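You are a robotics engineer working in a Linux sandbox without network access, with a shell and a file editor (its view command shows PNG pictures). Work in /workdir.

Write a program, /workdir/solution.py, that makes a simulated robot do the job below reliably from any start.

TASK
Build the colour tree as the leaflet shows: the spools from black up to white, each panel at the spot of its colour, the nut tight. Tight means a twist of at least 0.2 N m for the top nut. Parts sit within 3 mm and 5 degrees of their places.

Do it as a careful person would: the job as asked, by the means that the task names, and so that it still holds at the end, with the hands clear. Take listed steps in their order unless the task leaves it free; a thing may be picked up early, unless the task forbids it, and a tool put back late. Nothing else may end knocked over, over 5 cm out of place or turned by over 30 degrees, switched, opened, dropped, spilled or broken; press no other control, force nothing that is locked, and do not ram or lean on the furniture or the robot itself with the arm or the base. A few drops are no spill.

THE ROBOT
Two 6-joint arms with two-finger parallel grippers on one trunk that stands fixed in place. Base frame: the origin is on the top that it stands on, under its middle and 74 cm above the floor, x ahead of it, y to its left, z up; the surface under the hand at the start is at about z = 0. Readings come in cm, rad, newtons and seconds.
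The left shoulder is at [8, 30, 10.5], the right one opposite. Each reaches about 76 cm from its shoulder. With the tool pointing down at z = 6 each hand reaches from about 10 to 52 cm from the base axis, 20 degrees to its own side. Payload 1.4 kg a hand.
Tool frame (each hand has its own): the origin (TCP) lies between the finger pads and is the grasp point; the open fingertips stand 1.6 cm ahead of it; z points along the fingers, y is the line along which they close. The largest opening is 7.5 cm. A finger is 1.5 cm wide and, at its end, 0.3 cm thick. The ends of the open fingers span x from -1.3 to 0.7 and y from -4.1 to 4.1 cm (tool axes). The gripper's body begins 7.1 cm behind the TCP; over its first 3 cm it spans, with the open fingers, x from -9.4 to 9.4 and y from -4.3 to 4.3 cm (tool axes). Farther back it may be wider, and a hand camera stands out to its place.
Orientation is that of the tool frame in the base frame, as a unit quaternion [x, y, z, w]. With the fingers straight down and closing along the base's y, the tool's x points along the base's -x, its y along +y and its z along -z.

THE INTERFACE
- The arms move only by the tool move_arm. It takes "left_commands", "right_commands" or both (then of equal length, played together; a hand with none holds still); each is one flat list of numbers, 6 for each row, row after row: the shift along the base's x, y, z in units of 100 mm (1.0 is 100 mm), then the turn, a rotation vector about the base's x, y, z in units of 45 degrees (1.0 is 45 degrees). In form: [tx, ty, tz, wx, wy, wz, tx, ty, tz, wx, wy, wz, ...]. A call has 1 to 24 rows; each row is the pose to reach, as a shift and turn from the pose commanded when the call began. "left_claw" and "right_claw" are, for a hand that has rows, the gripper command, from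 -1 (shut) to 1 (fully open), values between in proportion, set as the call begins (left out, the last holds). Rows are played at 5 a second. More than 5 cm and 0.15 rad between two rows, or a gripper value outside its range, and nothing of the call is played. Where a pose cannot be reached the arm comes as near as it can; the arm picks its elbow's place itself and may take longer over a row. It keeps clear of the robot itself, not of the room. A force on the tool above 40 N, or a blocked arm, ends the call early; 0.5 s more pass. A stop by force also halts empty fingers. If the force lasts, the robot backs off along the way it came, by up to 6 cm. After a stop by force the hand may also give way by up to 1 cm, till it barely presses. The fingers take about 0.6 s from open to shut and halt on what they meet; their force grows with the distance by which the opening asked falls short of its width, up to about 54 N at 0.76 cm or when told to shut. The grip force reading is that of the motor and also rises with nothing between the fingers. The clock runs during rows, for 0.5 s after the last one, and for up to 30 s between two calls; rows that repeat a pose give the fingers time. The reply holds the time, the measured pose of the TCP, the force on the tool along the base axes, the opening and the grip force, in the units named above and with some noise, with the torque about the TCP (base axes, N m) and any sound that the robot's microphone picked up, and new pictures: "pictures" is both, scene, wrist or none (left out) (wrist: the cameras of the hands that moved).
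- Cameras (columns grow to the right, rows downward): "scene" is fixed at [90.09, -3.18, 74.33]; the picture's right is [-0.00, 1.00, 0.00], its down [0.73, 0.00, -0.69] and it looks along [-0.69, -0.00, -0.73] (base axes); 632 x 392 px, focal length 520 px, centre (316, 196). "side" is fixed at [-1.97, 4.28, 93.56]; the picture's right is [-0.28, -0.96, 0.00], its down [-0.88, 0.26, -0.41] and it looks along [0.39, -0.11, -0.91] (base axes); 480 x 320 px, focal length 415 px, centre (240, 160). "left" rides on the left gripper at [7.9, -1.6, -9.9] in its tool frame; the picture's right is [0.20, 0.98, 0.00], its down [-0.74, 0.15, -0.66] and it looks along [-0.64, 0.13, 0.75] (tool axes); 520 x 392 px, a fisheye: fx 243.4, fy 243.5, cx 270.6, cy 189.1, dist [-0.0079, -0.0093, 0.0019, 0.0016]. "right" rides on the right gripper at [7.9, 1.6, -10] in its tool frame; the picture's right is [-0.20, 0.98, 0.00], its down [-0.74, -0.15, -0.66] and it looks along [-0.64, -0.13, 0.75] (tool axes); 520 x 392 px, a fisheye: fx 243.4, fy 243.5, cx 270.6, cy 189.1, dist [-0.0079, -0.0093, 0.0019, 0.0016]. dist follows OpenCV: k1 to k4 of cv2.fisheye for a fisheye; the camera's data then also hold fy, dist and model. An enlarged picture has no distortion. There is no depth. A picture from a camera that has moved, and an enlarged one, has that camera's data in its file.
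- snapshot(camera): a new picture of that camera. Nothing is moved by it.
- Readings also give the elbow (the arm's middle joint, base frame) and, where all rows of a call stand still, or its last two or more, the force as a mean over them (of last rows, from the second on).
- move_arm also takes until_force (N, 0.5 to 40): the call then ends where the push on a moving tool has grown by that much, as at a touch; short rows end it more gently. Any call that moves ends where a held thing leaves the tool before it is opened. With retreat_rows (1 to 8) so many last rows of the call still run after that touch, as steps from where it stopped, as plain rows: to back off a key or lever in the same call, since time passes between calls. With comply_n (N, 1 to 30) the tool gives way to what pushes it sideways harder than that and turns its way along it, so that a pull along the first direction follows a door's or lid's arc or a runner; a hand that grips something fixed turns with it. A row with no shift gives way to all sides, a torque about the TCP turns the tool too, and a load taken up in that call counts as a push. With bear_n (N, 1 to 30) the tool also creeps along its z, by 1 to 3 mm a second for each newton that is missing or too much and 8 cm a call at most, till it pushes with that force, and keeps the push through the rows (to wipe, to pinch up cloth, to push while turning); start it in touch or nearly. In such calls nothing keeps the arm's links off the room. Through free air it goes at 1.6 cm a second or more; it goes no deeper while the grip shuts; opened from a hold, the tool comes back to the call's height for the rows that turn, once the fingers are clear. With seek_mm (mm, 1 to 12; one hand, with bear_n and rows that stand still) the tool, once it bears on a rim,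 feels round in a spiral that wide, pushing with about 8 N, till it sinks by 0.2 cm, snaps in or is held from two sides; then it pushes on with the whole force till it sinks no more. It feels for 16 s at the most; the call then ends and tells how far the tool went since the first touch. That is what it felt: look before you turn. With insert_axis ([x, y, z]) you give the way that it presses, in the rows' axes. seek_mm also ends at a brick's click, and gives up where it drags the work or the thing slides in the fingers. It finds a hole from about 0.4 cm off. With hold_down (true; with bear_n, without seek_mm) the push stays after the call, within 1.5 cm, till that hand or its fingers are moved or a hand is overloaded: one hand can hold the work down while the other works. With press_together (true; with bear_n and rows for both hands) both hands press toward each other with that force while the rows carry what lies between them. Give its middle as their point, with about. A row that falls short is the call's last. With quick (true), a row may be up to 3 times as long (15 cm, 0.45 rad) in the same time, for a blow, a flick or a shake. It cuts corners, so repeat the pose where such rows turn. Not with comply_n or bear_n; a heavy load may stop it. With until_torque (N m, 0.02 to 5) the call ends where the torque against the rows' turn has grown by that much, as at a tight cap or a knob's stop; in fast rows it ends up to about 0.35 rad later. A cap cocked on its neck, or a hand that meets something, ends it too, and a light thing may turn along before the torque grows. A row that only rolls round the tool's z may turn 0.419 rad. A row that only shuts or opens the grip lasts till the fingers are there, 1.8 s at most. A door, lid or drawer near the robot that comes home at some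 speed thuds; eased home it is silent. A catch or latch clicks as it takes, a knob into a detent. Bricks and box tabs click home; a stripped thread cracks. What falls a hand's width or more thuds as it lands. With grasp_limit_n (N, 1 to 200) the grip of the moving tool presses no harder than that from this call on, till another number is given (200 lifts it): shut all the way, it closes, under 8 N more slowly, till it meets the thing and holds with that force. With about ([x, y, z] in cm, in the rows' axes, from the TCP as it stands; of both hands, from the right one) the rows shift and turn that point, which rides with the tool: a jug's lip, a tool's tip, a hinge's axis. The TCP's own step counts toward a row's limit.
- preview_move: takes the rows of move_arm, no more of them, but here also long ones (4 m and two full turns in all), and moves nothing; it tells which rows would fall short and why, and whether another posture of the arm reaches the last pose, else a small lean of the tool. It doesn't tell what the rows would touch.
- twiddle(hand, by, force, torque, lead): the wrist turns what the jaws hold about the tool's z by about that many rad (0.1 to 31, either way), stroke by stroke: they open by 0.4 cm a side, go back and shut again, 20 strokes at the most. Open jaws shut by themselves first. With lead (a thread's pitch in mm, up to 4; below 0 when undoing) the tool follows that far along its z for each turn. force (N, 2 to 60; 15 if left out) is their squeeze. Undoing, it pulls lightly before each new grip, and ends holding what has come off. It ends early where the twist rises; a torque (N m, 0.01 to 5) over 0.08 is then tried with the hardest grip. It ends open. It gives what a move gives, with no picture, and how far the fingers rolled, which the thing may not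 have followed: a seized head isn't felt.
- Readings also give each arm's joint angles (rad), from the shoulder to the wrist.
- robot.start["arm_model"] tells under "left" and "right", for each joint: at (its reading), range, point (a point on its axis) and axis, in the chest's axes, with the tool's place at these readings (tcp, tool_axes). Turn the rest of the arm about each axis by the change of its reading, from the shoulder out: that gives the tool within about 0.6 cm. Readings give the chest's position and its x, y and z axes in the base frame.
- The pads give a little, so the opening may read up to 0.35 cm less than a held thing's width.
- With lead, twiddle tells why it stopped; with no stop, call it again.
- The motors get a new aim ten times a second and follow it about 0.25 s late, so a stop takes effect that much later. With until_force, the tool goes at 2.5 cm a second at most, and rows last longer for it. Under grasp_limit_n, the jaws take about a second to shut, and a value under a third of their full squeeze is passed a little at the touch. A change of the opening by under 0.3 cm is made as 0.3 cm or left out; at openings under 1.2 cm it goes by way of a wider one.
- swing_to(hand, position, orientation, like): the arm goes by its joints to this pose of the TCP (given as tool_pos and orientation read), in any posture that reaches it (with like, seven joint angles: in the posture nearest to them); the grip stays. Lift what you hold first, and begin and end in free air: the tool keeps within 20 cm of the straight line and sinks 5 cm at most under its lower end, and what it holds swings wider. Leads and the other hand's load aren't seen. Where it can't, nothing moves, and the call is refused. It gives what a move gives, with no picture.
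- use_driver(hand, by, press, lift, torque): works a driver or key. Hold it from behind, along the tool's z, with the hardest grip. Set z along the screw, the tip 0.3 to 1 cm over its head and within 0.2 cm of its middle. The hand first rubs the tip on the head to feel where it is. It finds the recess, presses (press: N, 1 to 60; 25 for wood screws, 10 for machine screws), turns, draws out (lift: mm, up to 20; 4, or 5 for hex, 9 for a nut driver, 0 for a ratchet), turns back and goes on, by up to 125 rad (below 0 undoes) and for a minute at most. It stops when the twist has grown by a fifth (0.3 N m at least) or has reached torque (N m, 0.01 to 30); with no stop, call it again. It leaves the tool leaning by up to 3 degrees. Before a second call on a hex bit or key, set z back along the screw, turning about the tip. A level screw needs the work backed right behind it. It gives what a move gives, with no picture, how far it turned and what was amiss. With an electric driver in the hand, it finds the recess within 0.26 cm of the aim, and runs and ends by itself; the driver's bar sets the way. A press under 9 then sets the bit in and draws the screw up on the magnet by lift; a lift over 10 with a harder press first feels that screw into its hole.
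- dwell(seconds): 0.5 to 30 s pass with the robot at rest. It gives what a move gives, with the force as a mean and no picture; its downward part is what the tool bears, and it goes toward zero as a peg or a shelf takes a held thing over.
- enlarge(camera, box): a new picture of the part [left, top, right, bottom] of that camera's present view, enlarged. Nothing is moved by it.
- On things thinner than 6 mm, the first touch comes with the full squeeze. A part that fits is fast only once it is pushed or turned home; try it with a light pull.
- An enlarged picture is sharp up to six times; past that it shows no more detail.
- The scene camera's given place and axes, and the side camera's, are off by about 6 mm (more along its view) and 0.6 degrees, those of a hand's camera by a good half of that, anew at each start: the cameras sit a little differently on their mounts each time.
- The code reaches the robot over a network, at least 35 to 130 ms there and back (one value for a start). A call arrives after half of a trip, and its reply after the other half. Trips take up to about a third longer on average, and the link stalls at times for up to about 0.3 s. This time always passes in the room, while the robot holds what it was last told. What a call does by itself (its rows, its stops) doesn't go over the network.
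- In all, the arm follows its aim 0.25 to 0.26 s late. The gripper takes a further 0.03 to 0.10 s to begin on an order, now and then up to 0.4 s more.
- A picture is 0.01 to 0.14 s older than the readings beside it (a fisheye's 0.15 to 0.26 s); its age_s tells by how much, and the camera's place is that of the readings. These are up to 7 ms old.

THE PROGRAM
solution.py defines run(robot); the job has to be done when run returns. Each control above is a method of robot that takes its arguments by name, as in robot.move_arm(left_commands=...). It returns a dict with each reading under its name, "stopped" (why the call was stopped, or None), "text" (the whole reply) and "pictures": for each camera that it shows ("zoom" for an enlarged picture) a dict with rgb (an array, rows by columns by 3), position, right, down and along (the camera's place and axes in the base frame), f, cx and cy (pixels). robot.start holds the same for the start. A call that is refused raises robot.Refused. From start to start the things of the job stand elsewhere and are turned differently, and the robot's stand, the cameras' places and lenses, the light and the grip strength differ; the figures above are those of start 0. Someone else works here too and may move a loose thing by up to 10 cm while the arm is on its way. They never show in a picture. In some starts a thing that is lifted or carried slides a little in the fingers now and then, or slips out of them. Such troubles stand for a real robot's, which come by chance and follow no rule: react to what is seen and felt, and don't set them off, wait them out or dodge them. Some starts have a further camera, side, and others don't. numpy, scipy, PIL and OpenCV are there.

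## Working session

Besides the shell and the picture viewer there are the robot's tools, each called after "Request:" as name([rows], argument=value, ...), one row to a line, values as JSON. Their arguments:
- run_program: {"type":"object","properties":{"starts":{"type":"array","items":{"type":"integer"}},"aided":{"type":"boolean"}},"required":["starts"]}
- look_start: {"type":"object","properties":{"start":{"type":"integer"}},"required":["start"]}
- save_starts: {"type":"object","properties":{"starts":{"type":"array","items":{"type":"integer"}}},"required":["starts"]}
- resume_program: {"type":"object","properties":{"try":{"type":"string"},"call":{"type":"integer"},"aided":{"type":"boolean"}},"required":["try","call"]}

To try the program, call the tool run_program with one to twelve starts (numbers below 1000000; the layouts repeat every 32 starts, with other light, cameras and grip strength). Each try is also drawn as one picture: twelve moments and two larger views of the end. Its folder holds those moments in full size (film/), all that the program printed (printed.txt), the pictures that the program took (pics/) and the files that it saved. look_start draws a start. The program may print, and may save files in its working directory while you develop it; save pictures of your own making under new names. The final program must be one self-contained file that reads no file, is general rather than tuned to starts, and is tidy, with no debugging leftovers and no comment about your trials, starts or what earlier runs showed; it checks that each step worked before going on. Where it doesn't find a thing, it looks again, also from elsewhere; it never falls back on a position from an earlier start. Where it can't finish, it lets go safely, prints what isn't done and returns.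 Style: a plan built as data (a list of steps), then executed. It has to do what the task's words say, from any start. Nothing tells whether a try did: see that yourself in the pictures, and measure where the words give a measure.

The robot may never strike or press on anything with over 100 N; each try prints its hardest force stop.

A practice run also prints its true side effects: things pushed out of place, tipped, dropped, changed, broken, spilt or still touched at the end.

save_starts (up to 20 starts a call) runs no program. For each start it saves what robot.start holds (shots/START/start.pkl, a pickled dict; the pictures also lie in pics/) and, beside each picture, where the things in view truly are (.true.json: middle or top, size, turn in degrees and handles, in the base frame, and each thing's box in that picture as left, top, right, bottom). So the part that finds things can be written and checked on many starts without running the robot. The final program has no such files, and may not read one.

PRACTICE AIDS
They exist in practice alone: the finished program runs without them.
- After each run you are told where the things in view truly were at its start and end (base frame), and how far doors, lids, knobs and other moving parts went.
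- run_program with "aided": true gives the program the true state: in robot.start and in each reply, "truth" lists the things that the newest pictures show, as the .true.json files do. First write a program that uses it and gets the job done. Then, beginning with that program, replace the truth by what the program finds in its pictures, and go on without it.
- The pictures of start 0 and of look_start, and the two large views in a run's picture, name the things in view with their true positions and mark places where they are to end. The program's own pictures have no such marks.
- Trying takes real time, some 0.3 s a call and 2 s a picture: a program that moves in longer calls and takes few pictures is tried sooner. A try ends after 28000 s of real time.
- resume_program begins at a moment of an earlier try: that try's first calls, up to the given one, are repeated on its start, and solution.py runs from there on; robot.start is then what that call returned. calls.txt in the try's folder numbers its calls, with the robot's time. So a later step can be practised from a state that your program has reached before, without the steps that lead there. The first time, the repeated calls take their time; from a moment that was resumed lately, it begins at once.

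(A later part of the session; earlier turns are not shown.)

```bash
cd /workdir; cat src/g_grasp.py; cat dev/harn.py
```

```text
# ---------------------------------------------------------------- choosing how to hold a part
# A hold is the tool's pose in the part's frame. A way is a few tool poses that must all be free.

YAW_STEP = 12 * DEG
YAWS = pose(R=np.array([rz(k * YAW_STEP) for k in range(30)]))
# The nut is turned in strokes that swing the leaning hand so far to each side.
SWING = 4 * YAW_STEP
TIP_ABOVE = dict(dict.fromkeys(SPOOLS, 0.5), disc=0.0, nut=0.55)
# The leans (degrees) that a hand can take close to the table.
LEANS = (-35, -28, -20, -10, 0, 15, 30, 40, 46)
PANEL_OPENING, PANEL_RELEASE = 3.0, 1.8
HAND_OVER_COST = 0.8


def by_edges(name, holds):
    return name in COLOURS and np.abs(holds[..., 0, 1]).max() > 0.7


def thickness(name, hold):
    """How wide a part is between the fingers."""
    if name in RADIUS:
        return 2 * RADIUS[name]
    return 2 * hold[0, 3] + TAB_W if by_edges(name, hold) else THICK


def opening_for(name, holds=np.eye(4)):
    if name in RADIUS:
        return min(FULL_OPENING, 2 * RADIUS[name] + 2.2)
    return FULL_OPENING if by_edges(name, holds) else PANEL_OPENING


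def leaning(tilt, z):
    """The tool leaning by so many degrees from straight down, with its fingertips' lowest corner at the height z."""
    R = ry(np.pi - tilt * DEG)
    return pose(z * Z - R @ (np.interp(tilt, (-12, 10), (-0.7, 0.6)), 0, FINGERTIP), R)


def round_holds(name):
    """Holds with the fingertips just over the table, leaning more or less."""
    return np.array([leaning(tilt, TIP_ABOVE[name]) for tilt in (10, 18, 25, 31, 37, 42, 0, -12, -24, -35)])


def toppled_holds(name, T):
    """Holds across the axis of a turned part that lies at T on its side or on its head."""
    on_head = T[2, 2] < -0.5
    below = pose((*at(T, middle_of(name))[:2], corners(name, T)[:, 2].min()), rz(heading(T[:3, 2])))
    hands = np.array([leaning(tilt, 0.2 if on_head else 0.55) for tilt in LEANS])
    return (inv(T) @ below @ YAWS[::1 if on_head else len(YAWS) // 2] @ hands[:, None]).reshape(-1, 4, 4)


def backed(tools, distance):
    """Where the tool stands before it moves in to a hold, and after it has let go."""
    return tools @ pose(-distance * Z)


@functools.lru_cache
def panel_holds(colour):
    """Holds with both pads well on the panel's faces, and what each is worth for pushing it home."""
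    upper = itertools.product((-60, -45, -30, -15, 0, 8, 15, 22, 30, 37, 45, 60, 75),
                              np.arange(-1, 4, 0.8), (13, 12.3, 11.4, 10.4, 9.3, 8.2, 7.1))
    lower = itertools.product((-135, -90, 90, 135, 180), (-0.5, 1.5), (1.5, 3, 5, 8))
    holds = np.array([pose((x, 0, z), ry(np.pi - a * DEG) @ rz(roll))
                      for a, x, z in (*upper, *lower) for roll in (0, np.pi)])
    pads = at(holds, [(0, 0, 1.3), (-1.1, 0, 0.2), (0.5, 0, 0.2), (0, 0, -0.3)])
    on_face = (clearance(pads[:, :, None], 0, SHAPE[colour]) < 0.01).all(-1)
    body = hand_solids(PANEL_OPENING, 0)[4:] + [box((6, -3, -13), (11, 3, -8))]
    balls = load_balls(colour)
    free = clearance(at(np.linalg.inv(holds), balls[:, :3]), balls[:, 3], body) > 1.3
    holds = holds[on_face & free]
    depth = (clearance(at(holds, [(-0.5, 0, -1.3), (-0.5, 0, -2.2)])[:, :, None], 0, SHAPE[colour]) < 0.01).sum(-1)
    return holds, 0.08 * depth - 0.1 * (np.abs(holds[:, 0, 3]) - 0.5).clip(0)


@functools.lru_cache
def edge_holds(colour):
    """Holds across a panel's narrower rows, for when its faces are out of reach, and what each is worth."""
    holds, worth = [], []
    for (low, high), side, roll in itertools.product(panel_boxes(colour), (-90, 90), (-90, 90)):
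        width = high[0] - low[0]
        balls = hand_balls(width + 0.8, 0)
        for z in np.arange(low[2] + 0.6, high[2] - 0.5, 0.6) if width < FULL_OPENING - 1 else ():
            face = pose((low[0] + width / 2, 0, z), rx(side * DEG) @ rz(roll * DEG))
            flush = [(leaning(tilt, -0.35), -abs(tilt) / 80) for tilt in (-24, -18, -12, 0, 10, 20, 30)]
            deep = [(pose(R=ry(np.pi - tilt * DEG)) @ pose((0.2, 0, -0.8)), 0.3) for tilt in range(-75, 76, 15)]
            for hold, value in flush + deep:
                if clearance(at(face @ hold, balls[:, :3]), balls[:, 3], SHAPE[colour]) > 0.2:
                    holds.append(face @ hold)
                    worth.append(value - 0.04 * abs(z - 6))
    return np.array(holds), np.array(worth)


def beside(colour, hold, holds):
    """For each of the holds on a panel's faces, whether a second hand has room there while one hand is at `hold`."""
    balls = hand_balls(PANEL_OPENING, 0)
    hand = hand_solids(opening_for(colour, hold), 0) + [box((6, -3, -13), (10.5, 3, -8.3))]
    return clearance(at(inv(hold) @ holds, balls[:, :3]), balls[:, 3], hand, 1.3) > 1.1


@functools.lru_cache
def hold_pairs(colour):
    holds = panel_holds(colour)[0]
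    return np.array([beside(colour, hold, holds) for hold in holds])


def merit(arm, ways, solids, opening):
    """For each way, how comfortably the arm follows it: up to 1.5, or -inf if it cannot."""
    q = posture(arm.base(), np.stack(np.broadcast_arrays(*ways), -3))
    room = arm.room(q).min(-1) / 0.12
    free, off = np.zeros(room.shape), np.zeros(room.shape)
    if (room > 0).any():
        free[room > 0] = arm.clearance(q[room > 0], solids, opening).min(-1)
        off[room > 0] = arm.clearance(q[room > 0], arm.keep_out(), opening).min(-1)
    least = np.minimum(room, free)
    worth = least.clip(0, 1) + 0.06 * room.clip(0, 4) + 0.1 * free.clip(0, 2.5) - 0.08 * (3 - off).clip(0)
    return np.where(least > 0.05, worth, -np.inf)


def best_pick(scene, name, T, holds, merits):
    """The arm and hold of the highest merit that the controller allows, rather not like one tried at that place."""
    merits, tools = np.reshape(merits, (2, -1)), T @ holds
    for _ in range(40):
        worth = merits.copy()
        for side, tool in scene.tried[name]:
            apart = norm(tools[:, :3] - tool[:3], axis=1) @ (1, 1, 1, 0.1)
            worth[side] -= 0.7 * np.exp(-(apart / 0.7) ** 2)
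        side, k = np.unravel_index(worth.argmax(), worth.shape)
        if np.isinf(worth[side, k]):
            break
        scene.tried[name].append((side, tools[k]))
        scene.arms[1 - side].park()
        if scene.arms[side].allowed(approach(name, T, holds[k]), tools[k]):
            return scene.arms[side], holds[k]
        merits[side, k] = -np.inf
    raise Trouble('no hand can reach it')


def obstacles(arm, name):
    return arm.scene.things(name) + arm.scene.fixtures


def approach(name, T, holds):
    """From where the hand looks at a part at T before it moves in: its fingers are clear of the part there."""
    if name not in COLOURS:
        return shifted(backed(T @ holds, 3), 3 * Z)
    distances = np.arange(5, 12.0)
    tips = at(holds[..., None, :, :] @ pose(-distances[:, None] * Z), [(0, 0, FINGERTIP), (-2, 0, 0), (-4, 0, -2), (-6, 0, -4)])
    return T @ holds @ pose(-distances[(clearance(tips, 0, SHAPE[name]) > 1.8).argmax(-1)][..., None] * Z)


def pick_merit(arm, name, T, holds):
    """The merit of taking a part at T by each of the holds. Only the fingertips may touch the table."""
    tools, opening = T @ holds, opening_for(name, holds)
    merits = merit(arm, [approach(name, T, holds), tools, shifted(tools, 3 * Z)], obstacles(arm, name), opening)
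    balls = hand_balls(opening, arm.camera_y)
    heights = at(tools, balls[:, :3])[..., 2] - balls[:, 3]
    return np.where((heights > np.interp(balls[:, 2], (-6, 1), (0.7, -0.45))).all(-1), merits, -np.inf)


def slot_entry(slot):
    """Where a panel begins its way into the slot: above it and a little away from the trunk."""
    return slot @ pose((1.5, 0, FOOT_H - SLOT_FLOOR + 1.3))


def slot_merit(arm, colour, holds):
    slot = arm.scene.place_of(colour)
    ways = [slot_entry(slot) @ holds, shifted(slot @ holds, 2.9 * Z), slot @ holds, backed(slot @ holds, 3.5)]
    return merit(arm, ways, obstacles(arm, colour) + [TABLE], PANEL_RELEASE)


def rod_merit(arm, name, holds):
    """For each hold, and each turn of the part about the rod."""
    tools = arm.scene.lying['foot'] @ YAWS @ holds[..., None, :, :]
    ways = [shifted(tools, z * Z) for z in (ROD_TOP + 1.8, max(SEAT[name], 12.2))]
    solids = [s for s in obstacles(arm, name) if norm(s.centre[:2] - arm.scene.lying['foot'][:2, 3]) > 0.5]
    merits = merit(arm, ways, solids, opening_for(name))
    return minimum_filter1d(merits, 2 * round(SWING / YAW_STEP) + 1, mode='wrap') if name == 'nut' else merits


def panel_values(scene, colour, hand_overs):
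    """For each arm and hold, how good the best way into the slot is, with so many hand-overs at most."""
    holds, worth = panel_holds(colour)
    values = np.array([slot_merit(arm, colour, holds) + worth for arm in scene.arms])
    for _ in range(hand_overs):
        passed = np.where(hold_pairs(colour), values[::-1, None], -np.inf).max(-1)
        values = np.maximum(values, np.minimum(passed, 1.5) + 0.5 * worth - HAND_OVER_COST)
    return values


def hemmed_in(scene, colour):
    """Whether a panel that is still to be built in lies where no hand has room to take it."""
    if colour not in scene.lying or scene.placed(colour):
        return False
    merits = (pick_merit(arm, colour, scene.lying[colour], holds)
              for holds, _ in (panel_holds(colour), edge_holds(colour)) for arm in scene.arms)
    return not any(np.isfinite(merit).any() for merit in merits)


def choose_panel_pick(scene, colour):
    """The arm and hold for a panel: by its faces if they can be reached, else by its edges."""
    T, holds = scene.lying[colour], panel_holds(colour)[0]
    with contextlib.suppress(Trouble):
        picks = np.array([pick_merit(arm, colour, T, holds) for arm in scene.arms])
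        for hand_overs in (0, 3):
            total = picks + panel_values(scene, colour, hand_overs)
            if total.max() > 3 - HAND_OVER_COST:
                break
        return best_pick(scene, colour, T, holds, total)
    holds, worth = edge_holds(colour)
    return best_pick(scene, colour, T, holds, [pick_merit(arm, colour, T, holds) + worth for arm in scene.arms])


def choose_meeting(giver, taker):
    """The taker's hold on the giver's panel, and the panel's pose in free air for the hand-over."""
    scene, colour, given = giver.scene, giver.load, inv(giver.grip)
    holds = panel_holds(colour)[0]
    values = np.where(beside(colour, given, holds), panel_values(scene, colour, 2)[scene.arms.index(taker)], -np.inf)
    rng, n = np.random.default_rng(2), 5000
    places = pose(rng.uniform((20, -14, 24), (38, 14, 38), (n, 3)), Rotation.random(n, rng).as_matrix()) @ pose(-7 * Z)
    solids = scene.things() + scene.fixtures
    gives = merit(giver, [places @ given, approach(colour, places, given)], solids, opening_for(colour, given))
    places, gives = places[gives > 1.2], gives[gives > 1.2]
    for _ in range(min(200, np.isfinite(values).sum())):
        k = values.argmax()
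        takes = merit(taker, [places @ holds[k], approach(colour, places, holds[k])], solids, PANEL_OPENING)
        total = gives + takes - 0.01 * places[:, 2, 3]
        for j in np.argsort(-total)[:min(8, (takes > 1.1).sum())]:
            other = giver.solids(colour, posture(giver.base(), places[j] @ given))
            way = np.array([places[j] @ holds[k], approach(colour, places[j], holds[k])])
            if taker.clearance(posture(taker.base(), way), other, PANEL_OPENING).min() > 0.6:
                return holds[k], places[j]
        values -= 0.4 * (norm(holds[:, :3, :3] - holds[k, :3, :3], axis=(1, 2)) < 0.01)
        values[k] = -np.inf
    raise Trouble('there is no way to hand it over')


def round_values(scene, name, T):
    """For each arm and hold of a turned part at T: the merit of the pick, and that of the whole way to the rod."""
    holds = round_holds(name)
    picks = np.array([pick_merit(arm, name, T, YAWS @ holds[:, None]) for arm in scene.arms])
    return picks, picks + [rod_merit(arm, name, holds).max(-1, keepdims=True) for arm in scene.arms]


def choose_round_pick(scene, name):
    """The arm and hold for a turned part. A pick that does not lead to the rod costs a second one."""
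    picks, totals = round_values(scene, name, scene.lying[name])
    second = max(rod_merit(arm, name, round_holds(name)).max() for arm in scene.arms) - HAND_OVER_COST
    holds = (YAWS @ round_holds(name)[:, None]).reshape(-1, 4, 4)
    return best_pick(scene, name, scene.lying[name], holds, np.maximum(totals, picks + second))

# ---- dev harness: truth-based survey, state saving, error notes
import os as _os
R=None
QUIET=[]
_print=print
def note(*a):
    with open('notes.txt','a') as f:_print(f"[{len(R.log)-1}]",*a,file=f)
def print(*a):
    import sys
    e=sys.exc_info()[1]
    if e and not isinstance(e,Trouble):note(_tb.format_exc())
    note(*a);_print(f"[{len(R.log)-1}]",*a)
def terr(sc,name,T,ref=True):
    t=R.truth.get(LONG[name])
    if not t:return ''
    c=at(T,(2,0,6.75) if name in COLOURS else (0,0,HEIGHT[name]/2))
    return f"err{c-np.array(t['centre'])} tilt {lean(T)/DEG:.1f}/{t['tilt']}"+(f" yaw {wrap(heading(T[:3,0])-t['yaw']*DEG)/DEG:.1f}" if name in COLOURS else '')
_fit=fit;FITS=[]
RECS=Stream('fits.pkl')
_model_of=model_of
def model_of(name,*a):
    m=_model_of(name,*a);m.name=name;return m
_tree=Scene.tree
def _tr(self):
    m=_tree(self);m.name='foot';m.parts={n:inv(self.lying['foot'])@self.lying[n] for n in self.built};return m
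Scene.tree=_tr
_sits=sits_well
def sits_well(sc,name):
    FITS.clear();ok=None
    try:ok=_sits(sc,name);return ok
    finally:g=gap(inv(sc.place_of(name))@sc.lying[name],np.eye(4));note(' sits',name,ok,fits(),g[3:],(g[:3]/DEG).round(1))
_picture=Camera.picture
def _pic(self,frame=None):
    v=_picture(self,frame);v.tag=len(R.log)-1;return v
Camera.picture=_pic
def fit(views,model,prior,cov,blockers=(),*a,**k):
    f=_fit(views,model,prior,cov,blockers,*a,**k);FITS.append(f"{f.support:.2f}/{f.count}")
    n=getattr(model,'name',None)
    RECS.append(dict(views=[(v.tag,v.T.copy()) for v in views],name=n,parts=getattr(model,'parts',None),prior=prior,cov=cov,blockers=[(np.float32(b.corners),np.float32(b.planes)) for b in blockers],T=f.T,support=f.support,truth=R.truth.get(LONG.get(n)),call=len(R.log)-1))
    return f
def fits():
    s=' '.join(FITS[-8:]);FITS.clear();return s
_locate=locate
def locate(cam,name,T,own):
    FITS.clear()
    try:N=_locate(cam,name,T,own)
    except Trouble:note('locate failed',name,fits());raise
    note(' loc',cam.name[0],fits(),gap(N,T)[3:].round(1),terr(cam.scene,name,N));return N
_empty=slot_is_empty
def slot_is_empty(arm,T):
    FITS.clear();a=_empty(arm,T);note(' empty',a,fits(),'cant',round(arm.held()[2,1]/DEG,1));return a
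_watch=watch
_look=look
def look(cams,name,T,own):
    FITS.clear();f=_look(cams,name,T,own)
    if f.count:note(' look',''.join(c.name[0] for c in cams),fits(),gap(f.T,T)[3:].round(1),terr(cams[0].scene,name,f.T))
    return f
def watch(arm,focus,*a):
    FITS.clear();b=arm.held()
    try:N=_watch(arm,focus,*a)
    except Trouble:note('watch failed',fits());raise
    foot=arm.scene.lying['foot'];ref=slot_pose(foot,arm.load) if arm.load in COLOURS else foot
    rel=inv(ref)@N
    ax=rotvec(rel[:3,:3])/DEG if arm.load in COLOURS else np.array([lean(rel)/DEG])
    note('  w',min(FITS),len(FITS)//2,rel[:3,3],ax.round(1),'Fz',round(arm.scene.readings[arm.name+'_contact_force'][2]));return N
def audit(sc):
    if LONG['foot'] not in R.truth:return note('found',sorted(set(LONG)-set(sc.lying)),'missing')
    F=true_pose(R.truth[LONG['foot']],'foot');g=gap(sc.lying['foot'],F);A=F@inv(sc.lying['foot']);o=[]
    for n in (*COLOURS,*RADIUS):
        if n in sc.built or sc.holder(n):continue
        if n not in sc.lying:o.append(n[:3]+' MISSING');continue
        if LONG[n] not in R.truth:o.append(n[:3]+' ?');continue
        t=R.truth[LONG[n]];T=A@sc.lying[n];d=norm(at(T,(2,0,6.75) if n in COLOURS else (0,0,HEIGHT[n]/2))-t['centre']);y=wrap(heading(T[:3,0])-t['yaw']*DEG)/DEG
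        o.append(f"{n[:3]} {d:.1f}"+(f"/{y:.0f}" if n in COLOURS else ''))
    note('survey foot',g[3:5].round(1),round(g[2]/DEG,1),' '.join(o),'base',[a.errors[15:17].round(1).tolist() for a in sc.arms],'t',round(sc.readings['time']))
_survey=survey
def survey(sc,*a):
    import fcntl
    FITS.clear();lock=open(f'/tmp/lock{_os.getpid()%4}','w');fcntl.flock(lock,fcntl.LOCK_EX)
    try:_survey(sc,*a);audit(sc)
    finally:blurred.cache_clear();_ct.CDLL('libc.so.6').malloc_trim(0);lock.close()
_register=Camera.register
def _reg(self,views):
    f=_register(self,views)
    if not self.scene.built and not any(a.load for a in self.scene.arms):REG.append(f"{self.name[:2]}{FITS[-1]}")
    return f
REG=[];Camera.register=_reg
PLAN=[s._replace(action=survey) if s.action is _survey else s for s in PLAN]
_carry=carry_out
def carry_out(sc,step):
    k=[s.title for s in PLAN].index(step.title);note('>',step.title)
    if k>1:dump(sc,k)
    return _carry(sc,step)
_regain=regain_footing
def regain_footing(sc,*a):
    note('regain');return _regain(sc,*a)
def resume(r,path,k):
    sc=restore(r,path)
    for i,step in enumerate(PLAN[k:],k):
        if not carry_out(sc,step):return give_up(sc,PLAN[i:])
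_run=run
def main(r):_run(r)
import ctypes as _ct
def dump(sc,tag):
    st=dict(sc={k:v for k,v in sc.__dict__.items() if k not in('robot','arms','fixed','readings','fixtures')},cams={c.name:{k:v for k,v in c.__dict__.items() if k not in('scene',)} for c in sc.arms+sc.fixed})
    for c in st['cams'].values():c['lens']=dict(c['lens'].__dict__,rgb=None)
    st['call']=len(R.log)-1;_pk.dump(st,open(f'state_{tag}.pkl','wb'))
def restore(r,path):
    st=_pk.load(open(path,'rb'));sc=Scene.__new__(Scene);sc.__dict__.update(st['sc']);sc.built=set(sc.built);sc.__dict__.setdefault('fallen',set());sc.tried=collections.defaultdict(list);sc.robot,sc.readings=r,r.start;sc.dice=np.random.default_rng(0);sc.fence();sc.arms,sc.fixed=[],[]
    for n,d in st['cams'].items():
        c=(Arm if n in BASES else Camera).__new__(Arm if n in BASES else Camera);c.__dict__.update(d);c.scene=sc
        c.lens=View.__new__(View);c.lens.__dict__.update(d['lens']);(sc.arms if n in BASES else sc.fixed).append(c)
    return sc
def run(robot):
    global R
    R=Spy(robot)
    try:main(R)
    except Exception:note(_tb.format_exc());_print(_tb.format_exc()[-300:])
    note('cpu',round(_time.process_time()))
def which(r):
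    s=r.start;g=np.r_[s['pictures']['scene']['position'],s['pictures']['left']['f']]
    return next((k for k,v in _pk.load(open('/workdir/dev/sig.pkl','rb')).items() if norm(v-g)<.02),None)
_taps=taps
def taps(arm,T,push,*s):
    for lag in _taps(arm,T,push,*s):
        note('  tap lag',round(lag,2),'Fz',round(arm.scene.readings[arm.name+'_contact_force'][2]),(inv(T)@arm.held())[:3,3]);yield lag
def drop(arm,goal,rng):
    route=arm.route(posture(arm.base(),goal));k=rng.integers(len(route))
    arm.play(route[:k+1],rest=0);note('DROP',arm.load,arm.held()[:3,3]);arm.jaws(min(7.5,arm.width()+2.5));arm.jaws(0)
    raise Stopped('dropped')
def truly(name):
    t=R.truth.get(LONG[name]);return t and (np.array(t['centre']),t['tilt'],t['yaw'])
def drop_test(sc,todo,seed):
    rng=np.random.default_rng(seed)
    for name,count,finish in todo:
        left=[count]
        def act(sc,name):
            if sc.placed(name):return finish(sc,name)
            if name in sc.lying:note(' at',at(sc.lying[name],middle_of(name)),round(lean(sc.lying[name])/DEG),'true',truly(name))
            arm=(fetch_panel if name in COLOURS else fetch_round)(sc,name);note('FETCHED',name)
            if left[0]:
                left[0]-=1;dump(sc,f'{name}{left[0]}')
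                drop(arm,(slot_entry(sc.place_of(name)) if name in COLOURS else shifted(rod_axis(arm,name,inv(arm.grip)),18.1*Z))@inv(arm.grip),rng)
            if finish:return finish(sc,name)
            set_down(arm,free_places(sc,name)[:,None]@YAWS)
        globals()['ATTEMPTS']=count+3;note('>> drops',name)
        ok=_carry(sc,Step(name,act,name));note('RESULT',name,ok,'left',left[0],'true',truly(name))
        if not ok:
            for a in sc.arms:
                with contextlib.suppress(Trouble):
                    if a.load:give_up(sc,[])
```

```bash
cd /workdir; cat src/b_geom.py; cat src/i_survey.py; cat dev/m51.py; cat dev/e16.py
```

```text
# ---------------------------------------------------------------- geometry

X, Y, Z = np.eye(3)
DEG = np.pi / 180
norm = np.linalg.norm


def rx(a):
    c, s = np.cos(a), np.sin(a)
    return np.array([[1, 0, 0], [0, c, -s], [0, s, c]])


def ry(a):
    c, s = np.cos(a), np.sin(a)
    return np.array([[c, 0, s], [0, 1, 0], [-s, 0, c]])


def rz(a):
    c, s = np.cos(a), np.sin(a)
    return np.array([[c, -s, 0], [s, c, 0], [0, 0, 1]])


def pose(p=(0, 0, 0), R=np.eye(3)):
    """A frame at p with the axes R, or a stack of such frames."""
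    T = np.zeros(np.broadcast_shapes(np.shape(p)[:-1], np.shape(R)[:-2]) + (4, 4))
    T[..., :3, :3], T[..., :3, 3], T[..., 3, 3] = R, p, 1
    return T


def inv(T):
    return pose(-T[:3, :3].T @ T[:3, 3], T[:3, :3].T)


def at(T, points):
    """The points, given in the frame T; for a stack of frames, a stack of results."""
    origin = T[..., None, :3, 3] if T.ndim > 2 else T[:3, 3]
    return np.asarray(points, float) @ T[..., :3, :3].swapaxes(-1, -2) + origin


def unit(v):
    return v / (norm(v, axis=-1, keepdims=True) + 1e-12)


def wrap(a):
    return (a + np.pi) % (2 * np.pi) - np.pi


def heading(v):
    return np.arctan2(v[1], v[0])


def turn(w):
    return cv2.Rodrigues(np.asarray(w, float))[0]


def rotvec(R):
    return Rotation.from_matrix(R).as_rotvec()


def lean(T):
    return np.arccos(np.clip(T[2, 2], -1, 1))


def shifted(T, d):
    return pose(d) @ T


def nudged(T, d):
    """T turned about its own origin by d[:3] and shifted by d[3:]."""
    return pose(T[:3, 3] + d[3:], turn(d[:3]) @ T[:3, :3])


def gap(A, B):
    """The nudge that takes B to A."""
    return np.r_[rotvec(A[:3, :3] @ B[:3, :3].T), A[:3, 3] - B[:3, 3]]


def between(A, B, shift, angle):
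    """Evenly spaced poses after A and up to B, no farther apart than given."""
    way = gap(B, A)
    count = int(max(norm(way[3:]) / shift, norm(way[:3]) / angle)) + 1
    return np.array([nudged(A, way * k / count) for k in range(1, count + 1)])


def swung(T, w, centre):
    R = turn(w)
    return pose(centre - R @ centre, R) @ T


def doubt(T, shift=0.0, tilt=0.0, pivot=None, axes=np.eye(3)):
    """Covariance of a nudge of T: shifts along the axes, and turns about them at pivot."""
    arm = T[:3, 3] - (T[:3, 3] if pivot is None else pivot)
    turns = (axes * tilt).T
    rows = np.r_[np.c_[turns, np.cross(turns, arm)], np.c_[np.zeros((3, 3)), (axes * shift).T]]
    return rows.T @ rows + 1e-10 * np.eye(6)


def carried(cov, A, B):
    """The doubt about B that comes of a doubt about A, if the two move as one."""
    M = np.eye(6)
    M[3:, :3] = np.cross(np.eye(3), B[:3, 3] - A[:3, 3]).T
    return M @ cov @ M.T


BEVELS = unit(np.array([d for d in itertools.product((-1, 0, 1), repeat=3) if 0 < np.abs(d).sum() < 3]))


class Solid:
    """A convex body, given by its corners."""

    def __init__(self, corners, planes=None):
        self.corners = np.array(corners, float)
        if planes is None:
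            normals = np.unique(np.r_[ConvexHull(self.corners).equations[:, :3], BEVELS].round(4), axis=0)
            planes = np.c_[normals, -(self.corners @ normals.T).max(0)]
        self.planes = planes
        self.centre = self.corners.mean(0)
        self.radius = norm(self.corners - self.centre, axis=1).max()

    def moved(self, T):
        return Solid(at(T, self.corners), self.planes @ inv(T))

    def distance(self, points):
        return (self.planes[:, :3] @ points.T + self.planes[:, 3:]).max(0)

    def hides(self, points, eye):
        rate = self.planes[:, :3] @ (eye - points).T
        rate[np.abs(rate) < 1e-9] = 1e-9
        t = -(self.planes[:, :3] @ points.T + self.planes[:, 3:]) / rate
        return np.where(rate < 0, t, 0).max(0).clip(0) < np.where(rate > 0, t, 1).min(0).clip(None, 1)


def box(low, high):
    return Solid(list(itertools.product(*zip(low, high))))


def drum(radius, z0, z1, x=0.0, y=0.0):
    return Solid([(x + radius * np.cos(a), y + radius * np.sin(a), z)
                  for a in np.arange(16) * np.pi / 8 for z in (z0, z1)])


def moved(solids, T):
    return [solid.moved(T) for solid in solids]


def hidden(points, eye, solids, slack=0.12):
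    """Which of the points lie behind any of the solids."""
    ends = points + unit(eye - points) * slack
    middle = ends.mean(0)
    spread = norm(ends - middle, axis=1).max()
    out = np.zeros(len(points), bool)
    for solid in solids:
        share = np.clip((solid.centre - eye) @ (middle - eye) / norm(middle - eye) ** 2, 0, 1)
        between = norm(eye + share * (middle - eye) - solid.centre) < solid.radius + spread
        if between and solid.distance(eye[None])[0] > 1.5:
            out |= solid.hides(ends, eye)
    return out


def clearance(points, radii, solids, enough=4.0):
    """For each set of balls (..., n, 3), its least distance from the solids."""
    flat = points.reshape(-1, 3)
    radii = np.broadcast_to(radii, points.shape[:-1]).ravel()
    least = np.full(len(flat), enough)
    low, high = flat.min(0), flat.max(0)
    for solid in solids:
        reach = solid.radius + enough
        if norm(solid.centre - solid.centre.clip(low, high)) < reach + radii.max():
            d = flat - solid.centre
            near = np.flatnonzero(np.einsum('ij,ij->i', d, d) < (reach + radii) ** 2)
            least[near] = np.minimum(least[near], solid.distance(flat[near]) - radii[near])
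    return least.reshape(points.shape[:-1]).min(-1)


# ---------------------------------------------------------------- the parts

COLOURS = ('red', 'orange', 'yellow', 'green', 'blue', 'purple')
# Each colour's hue, how far that may vary, and the least strength that it has on a panel.
TINT = dict(red=(6, 13, 0.38), orange=(22, 12, 0.53), yellow=(43, 14, 0.48),
            green=(122, 40, 0.24), blue=(218, 30, 0.3), purple=(285, 42, 0.16))
CELLS = dict(red=(3, 5, 5, 3, 2), orange=(3, 3, 5, 5, 3), yellow=(3, 3, 3, 4, 5),
             green=(3, 4, 5, 4, 2), blue=(4, 5, 4, 3, 2), purple=(5, 4, 3, 3, 2))
CELL_W, CELL_H, TAB_W, TAB_H, THICK = 1.5, 2.4, 3.5, 1.5, 0.5
# Each cell of a panel has a pale border this wide.
BORDER = 0.1
SPOOLS = ('black', 'dark grey', 'middle grey', 'light grey', 'white')
RADIUS = dict(zip(SPOOLS, (1.9, 1.775, 1.65, 1.525, 1.4)), disc=2.8, nut=1.4)
HEIGHT = dict(dict.fromkeys(SPOOLS, 2.4), disc=0.8, nut=1.7)
# The outline (radius, height) of each turned part, from the mouth of its bore below to that above.
PROFILE = {name: [(0.57, 0), (r - 0.1, 0), (r, 0.1), (r, h - 0.1), (r - 0.1, h), (0.57, h)]
           for name, r, h in zip(RADIUS, RADIUS.values(), HEIGHT.values())}
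COLLAR_R, COLLAR_H = 0.8, 0.6
PROFILE['nut'] = [(0.48, 0), (COLLAR_R, 0), (COLLAR_R, COLLAR_H), (1.33, COLLAR_H), (1.4, 0.67), (1.4, 1.63),
                  (1.33, 1.7), (0.48, 1.7)]
FOOT_R, FOOT_H, SPOT_AT, SPOT_R = 8.0, 2.6, 6.83, 0.8
SLOT_AT, SLOT_L, SLOT_W, SLOT_FLOOR = 3.91, 3.6, 0.56, 1.08
ROD_R, ROD_TOP = 0.4, 16.3
SEAT = dict(zip(HEIGHT, itertools.accumulate(HEIGHT.values(), initial=FOOT_H)))


def panel_boxes(colour):
    """A panel as boxes (low, high). Origin: middle of the tab's end; x outward, z up."""
    x0, y = -TAB_W / 2, THICK / 2
    boxes = [((x0, -y, 0), (-x0, y, TAB_H))]
    row = 0
    for cells, run in itertools.groupby(CELLS[colour]):
        top = row + len(list(run))
        boxes.append(((x0, -y, TAB_H + row * CELL_H), (x0 + cells * CELL_W, y, TAB_H + top * CELL_H)))
        row = top
    return np.array(boxes)


def panel_outline(colour):
    """The corners (x, z) of a panel, anticlockwise."""
    corners = [(-TAB_W / 2, 0)]
    for low, high in panel_boxes(colour):
        corners += [(high[0], low[2]), (high[0], high[2])]
    return np.array(corners + [(-TAB_W / 2, corners[-1][1]), (-TAB_W / 2, TAB_H)])


def slot_pose(foot, colour):
    R = rz(COLOURS.index(colour) * np.pi / 3)
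    return foot @ pose(R @ [SLOT_AT, 0, SLOT_FLOOR], R)


SHAPE = {name: [drum(RADIUS[name], 0, HEIGHT[name])] for name in RADIUS}
SHAPE.update({colour: [box(*b) for b in panel_boxes(colour)] for colour in COLOURS})
SHAPE['nut'] = [drum(COLLAR_R, 0, COLLAR_H), drum(RADIUS['nut'], COLLAR_H, HEIGHT['nut'])]
SHAPE['foot'] = [drum(FOOT_R, 0, FOOT_H), drum(ROD_R, FOOT_H, ROD_TOP)]
STAND_FLOOR = 0.6
STAND = [box((-4, -3.1, -STAND_FLOOR), (5.5, 3.1, 1.6))]


def corners(name, T):
    return at(T, np.concatenate([solid.corners for solid in SHAPE[name]]))


def middle_of(name):
    return np.array([2, 0, 7.0]) if name in COLOURS else (HEIGHT[name] + COLLAR_H * (name == 'nut')) / 2 * Z


def standing(T):
    return lean(T) < 20 * DEG


def grounded(name, R):
    """The pose of a part with the axes R that touches the table, with its middle over the origin."""
    T = pose(-R @ middle_of(name), R)
    return shifted(T, -corners(name, T)[:, 2].min() * Z)


def resting_doubt(name, T, shift):
    if name in COLOURS and standing(T):
        return doubt(T, [shift, shift, 0.1], np.radians([3, 1, 7]), axes=T[:3, :3])
    if name in COLOURS:
        return doubt(T, [shift, shift, 0.3], np.radians([4, 4, 4]), at(T, middle_of(name)))
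    return doubt(T, [shift, shift, 0.03], np.radians([0.1, 0.1, 8 if abs(T[2, 2]) < 0.5 else 0.1]), at(T, middle_of(name)))


# ---------------------------------------------------------------- surveying the table

def record(camera, view):
    return Survey(view, [solid for arm in camera.scene.arms for solid in arm.solids()])


def scan(arm):
    """Takes the hand's camera along an arc above the table, and pauses for each view."""
    for a in (-1, -0.35, 0.35, 1):
        q = posture(arm.base(), arm.base() @ pose(R=rz(a)) @ pose((24, 0, 13), ry(np.pi - 28 * DEG)))
        if arm.room(q) > 0 and arm.clearance(q[None], arm.surroundings())[0] > 2:
            arm.travel(q)
            yield arm
    arm.park()


def tour(arm, point, stops):
    """Takes the hand's camera to very different postures from which it sees the point, and pauses in each."""
    q, _ = arm.vantages(point, 24, 52, 0.55)
    seen = [arm.joints()]
    for stop in range(min(stops, len(q))):
        novelty = norm(q[:, None] - np.array(seen), axis=-1).min(1)
        seen.append(q[novelty.argmax() if stop else novelty.argmin()])
        arm.travel(seen[-1], margin=3.5)
        yield arm
    arm.park()


def find_foot(scene):
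    """Looks for the foot with one camera after another: first where it was, if that is known."""
    known = [scene.lying['foot']] if 'foot' in scene.lying else []
    for camera in itertools.chain(scene.fixed, *map(scan, scene.arms)):
        for guess in known + [T for _, T in sweep([record(camera, camera.picture())], foot_template(), 60, 2)]:
            views = camera.pictures(corners('foot', guess))
            if views:
                own = doubt(guess, [1.5, 1.5, 0], [0, 0, 4 * DEG])
                T, _, found = refine(views, scene.tree(), guess, own, camera.doubt(guess), scene.blockers('foot'))
                if found.support > (0.4 if known else 0.5) and found.count > 120:
                    if not known or norm(gap(T, known[0]) * [8, 8, 8, 1, 1, 1]) > 0.4:
                        scene.set_foot(T)
                    return
    raise Trouble('the foot is not to be seen')


def photograph(scene):
    """Pictures of the whole table. On the way each camera learns its errors from the foot."""
    foot, surveys = scene.lying['foot'], []
    for camera in itertools.chain(scene.fixed, *(tour(arm, at(foot, 4 * Z), 4) for arm in scene.arms)):
        views = camera.pictures(corners('foot', foot))
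        if views and camera.register(views) and camera in scene.arms:
            surveys.append(record(camera, views[0]))
    for camera in scene.fixed:
        tiles = [box((x, y, 0), (x + 28, y + 32, 4)).corners for x in (1, 27) for y in foot[1, 3] + np.arange(-58, 30, 28)]
        surveys += [record(camera, view) for view in [camera.picture(), *camera.pictures(*tiles)]]
    for arm in itertools.chain(*map(scan, scene.arms)):
        surveys += [record(arm, arm.picture()), record(arm, arm.picture((140, 0, 400, 200)))]
    return surveys


def find_parts(scene, surveys, names):
    for name in names:
        scene.lying.pop(name, None)
    for colour in (name for name in names if name in COLOURS):
        T = find_panel(surveys, colour, scene.things(), scene.fallen)
        if T is not None:
            scene.lying[colour] = T
    for colour in (name for name in names if name in COLOURS and name in scene.lying and not scene.placed(name)):
        scene.lying[colour] = examine(surveys, colour, scene.lying[colour], scene.things(colour)).T
        if standing(scene.lying[colour]):
            scene.stands[colour] = scene.lying[colour]
    rounds = [name for name in names if name in RADIUS]
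    scene.lying |= find_rounds(surveys, rounds, scene.lying['foot'], scene.things(), scene.fallen)


def survey(scene):
    """Finds the foot and all parts that are still to be built in, looking again from elsewhere for any missing."""
    for arm in scene.arms:
        arm.park()
    find_foot(scene)
    for arm in scene.arms:
        arm.park()
    scene.fence(*UNKNOWN)
    names = [name for name in (*COLOURS, *RADIUS) if name not in scene.built and not scene.holder(name)]
    left_on_tree = {name: scene.lying[name] for name in names if scene.placed(name)}
    surveys = photograph(scene)
    find_parts(scene, surveys, names)
    for x in (18, 38):
        if set(names) <= set(scene.lying):
            break
        scene.fallen |= set(names) - set(scene.lying)
        for y in scene.lying['foot'][1, 3] + np.array([-36, -12, 12, 36]):
            for arm in tour(scene.arms[int(y < 0)], np.array([x, y, 2]), 2):
                surveys += [record(arm, view) for view in arm.pictures(np.array([x, y, 2]) + 13 * BEVELS)]
        find_parts(scene, surveys, names)
    scene.lying = left_on_tree | scene.lying
    scene.fence()
# around each release: width, lateral move of the TCP reading, true lean
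exec(open('/workdir/dev/lib.py').read())
for d in sorted(glob.glob(f'/workdir/runs/{sys.argv[1]}*')):
    F=None;i=-1;rows=[];th={}
    with open(d+'/log.pkl','rb') as f:
      while 1:
        try:n,k,r=pickle.load(f);i+=1
        except Exception:break
        if not isinstance(r,dict):continue
        th={**th,**{t['name']:t for t in r.get('truth') or []}}
        if n=='move_arm':rows.append((i,k,{a:b for a,b in r.items() if a not in('pictures','truth')},th))
    for j,(i,k,r,th) in enumerate(rows):
        for s in BASES:
            if abs(k.get(s+'_claw',9)-(2/7.5-1))<.01:
                F=true_pose(th[LONG['foot']],'foot');p=np.array(r[s+'_tool_pos'])
                c=min(COLOURS,key=lambda c:norm(at(slot_pose(F,c),(1,0,10))-p));S=inv(slot_pose(F,c));o=[];y0=None
                for i2,k2,r2,t2 in rows[j-2:j+4]:
                    q=at(S,r2[s+'_tool_pos']);y0=q[1] if y0 is None else y0;t=t2[LONG[c]];e=at(S,t['centre'])[1]
                    o.append(f"w{r2[s+'_gripper_width']:.2f} dy{q[1]-y0:+.2f} {t['tilt']*np.sign(e):+.0f}|")
                R=S[:3,:3]@Rotation.from_quat(rows[j-2][2][s+'_orientation']).as_matrix()
                print(d[-3:],i,c[:3],s[0],f"z{at(S,p)[2]:.0f} a{np.degrees(np.arctan2(R[0,2],-R[2,2])):.0f} Fy{(S[:3,:3]@rows[j-2][2][s+'_contact_force'])[1]:+.0f} Fz{rows[j-2][2][s+'_contact_force'][2]:.0f}",*o)
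_enter=enter
def grid(arm,T,*sights):
    g=_taps(arm,T,0.65,*sights);lag=next(g);arm.slide(arm.aim,[.5,1,1.5]);aim=shifted(arm.aim,-.5*Z);note('grid first',round(lag,2))
    for offs in([(0,y) for y in np.arange(-.35,.36,.07)],[(x,None) for x in np.arange(-.36,.37,.12)]):
        o=[];ins=[]
        for x,y in offs:
            y=mid if y is None else y
            stroke(arm,aim);steer(arm,T@pose((x,y,HOVER)));aim=arm.aim;p=(inv(T)@arm.held())[:3,3]
            arm.slide(aim,np.linspace(0,-1,7)[1:]);lag=1-(p[2]-(inv(T)@arm.held())[2,3]);arm.slide(arm.aim,[.5,1,1.5])
            o.append(f"({p[0]:.2f},{p[1]:.2f}){lag:.2f}")
            if lag<.26:ins.append(y)
        mid=np.mean(ins) if ins else 0;note('grid',' '.join(o));stroke(arm,aim);watch(arm,*sights)
def enter(arm,T,*sights):
    if S==41 and arm.load in('black','yellow','blue'):grid(arm,T,*sights)
    _enter(arm,T,*sights)
def main(r):
    global S
    S=which(r);note('start',S)
    if S==41:return _run(r)
    sc=Scene(r);raise_hands(sc);survey(sc)
    if S==38:drop_test(sc,[('black',2,thread_on),('yellow',2,plug_in)],1)
    elif S==66:drop_test(sc,[('nut',2,None),('orange',1,plug_in),('disc',1,None)],2)
    elif S==70:drop_test(sc,[('disc',0,None),('red',1,plug_in),('white',1,None)],3)
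    else:
        steps=[s for s in PLAN[7:13]]
        while steps:
            st=next_step(sc,steps);steps.remove(st);globals()['ATTEMPTS']=3
            if not carry_out(sc,st):give_up(sc,[st])
```

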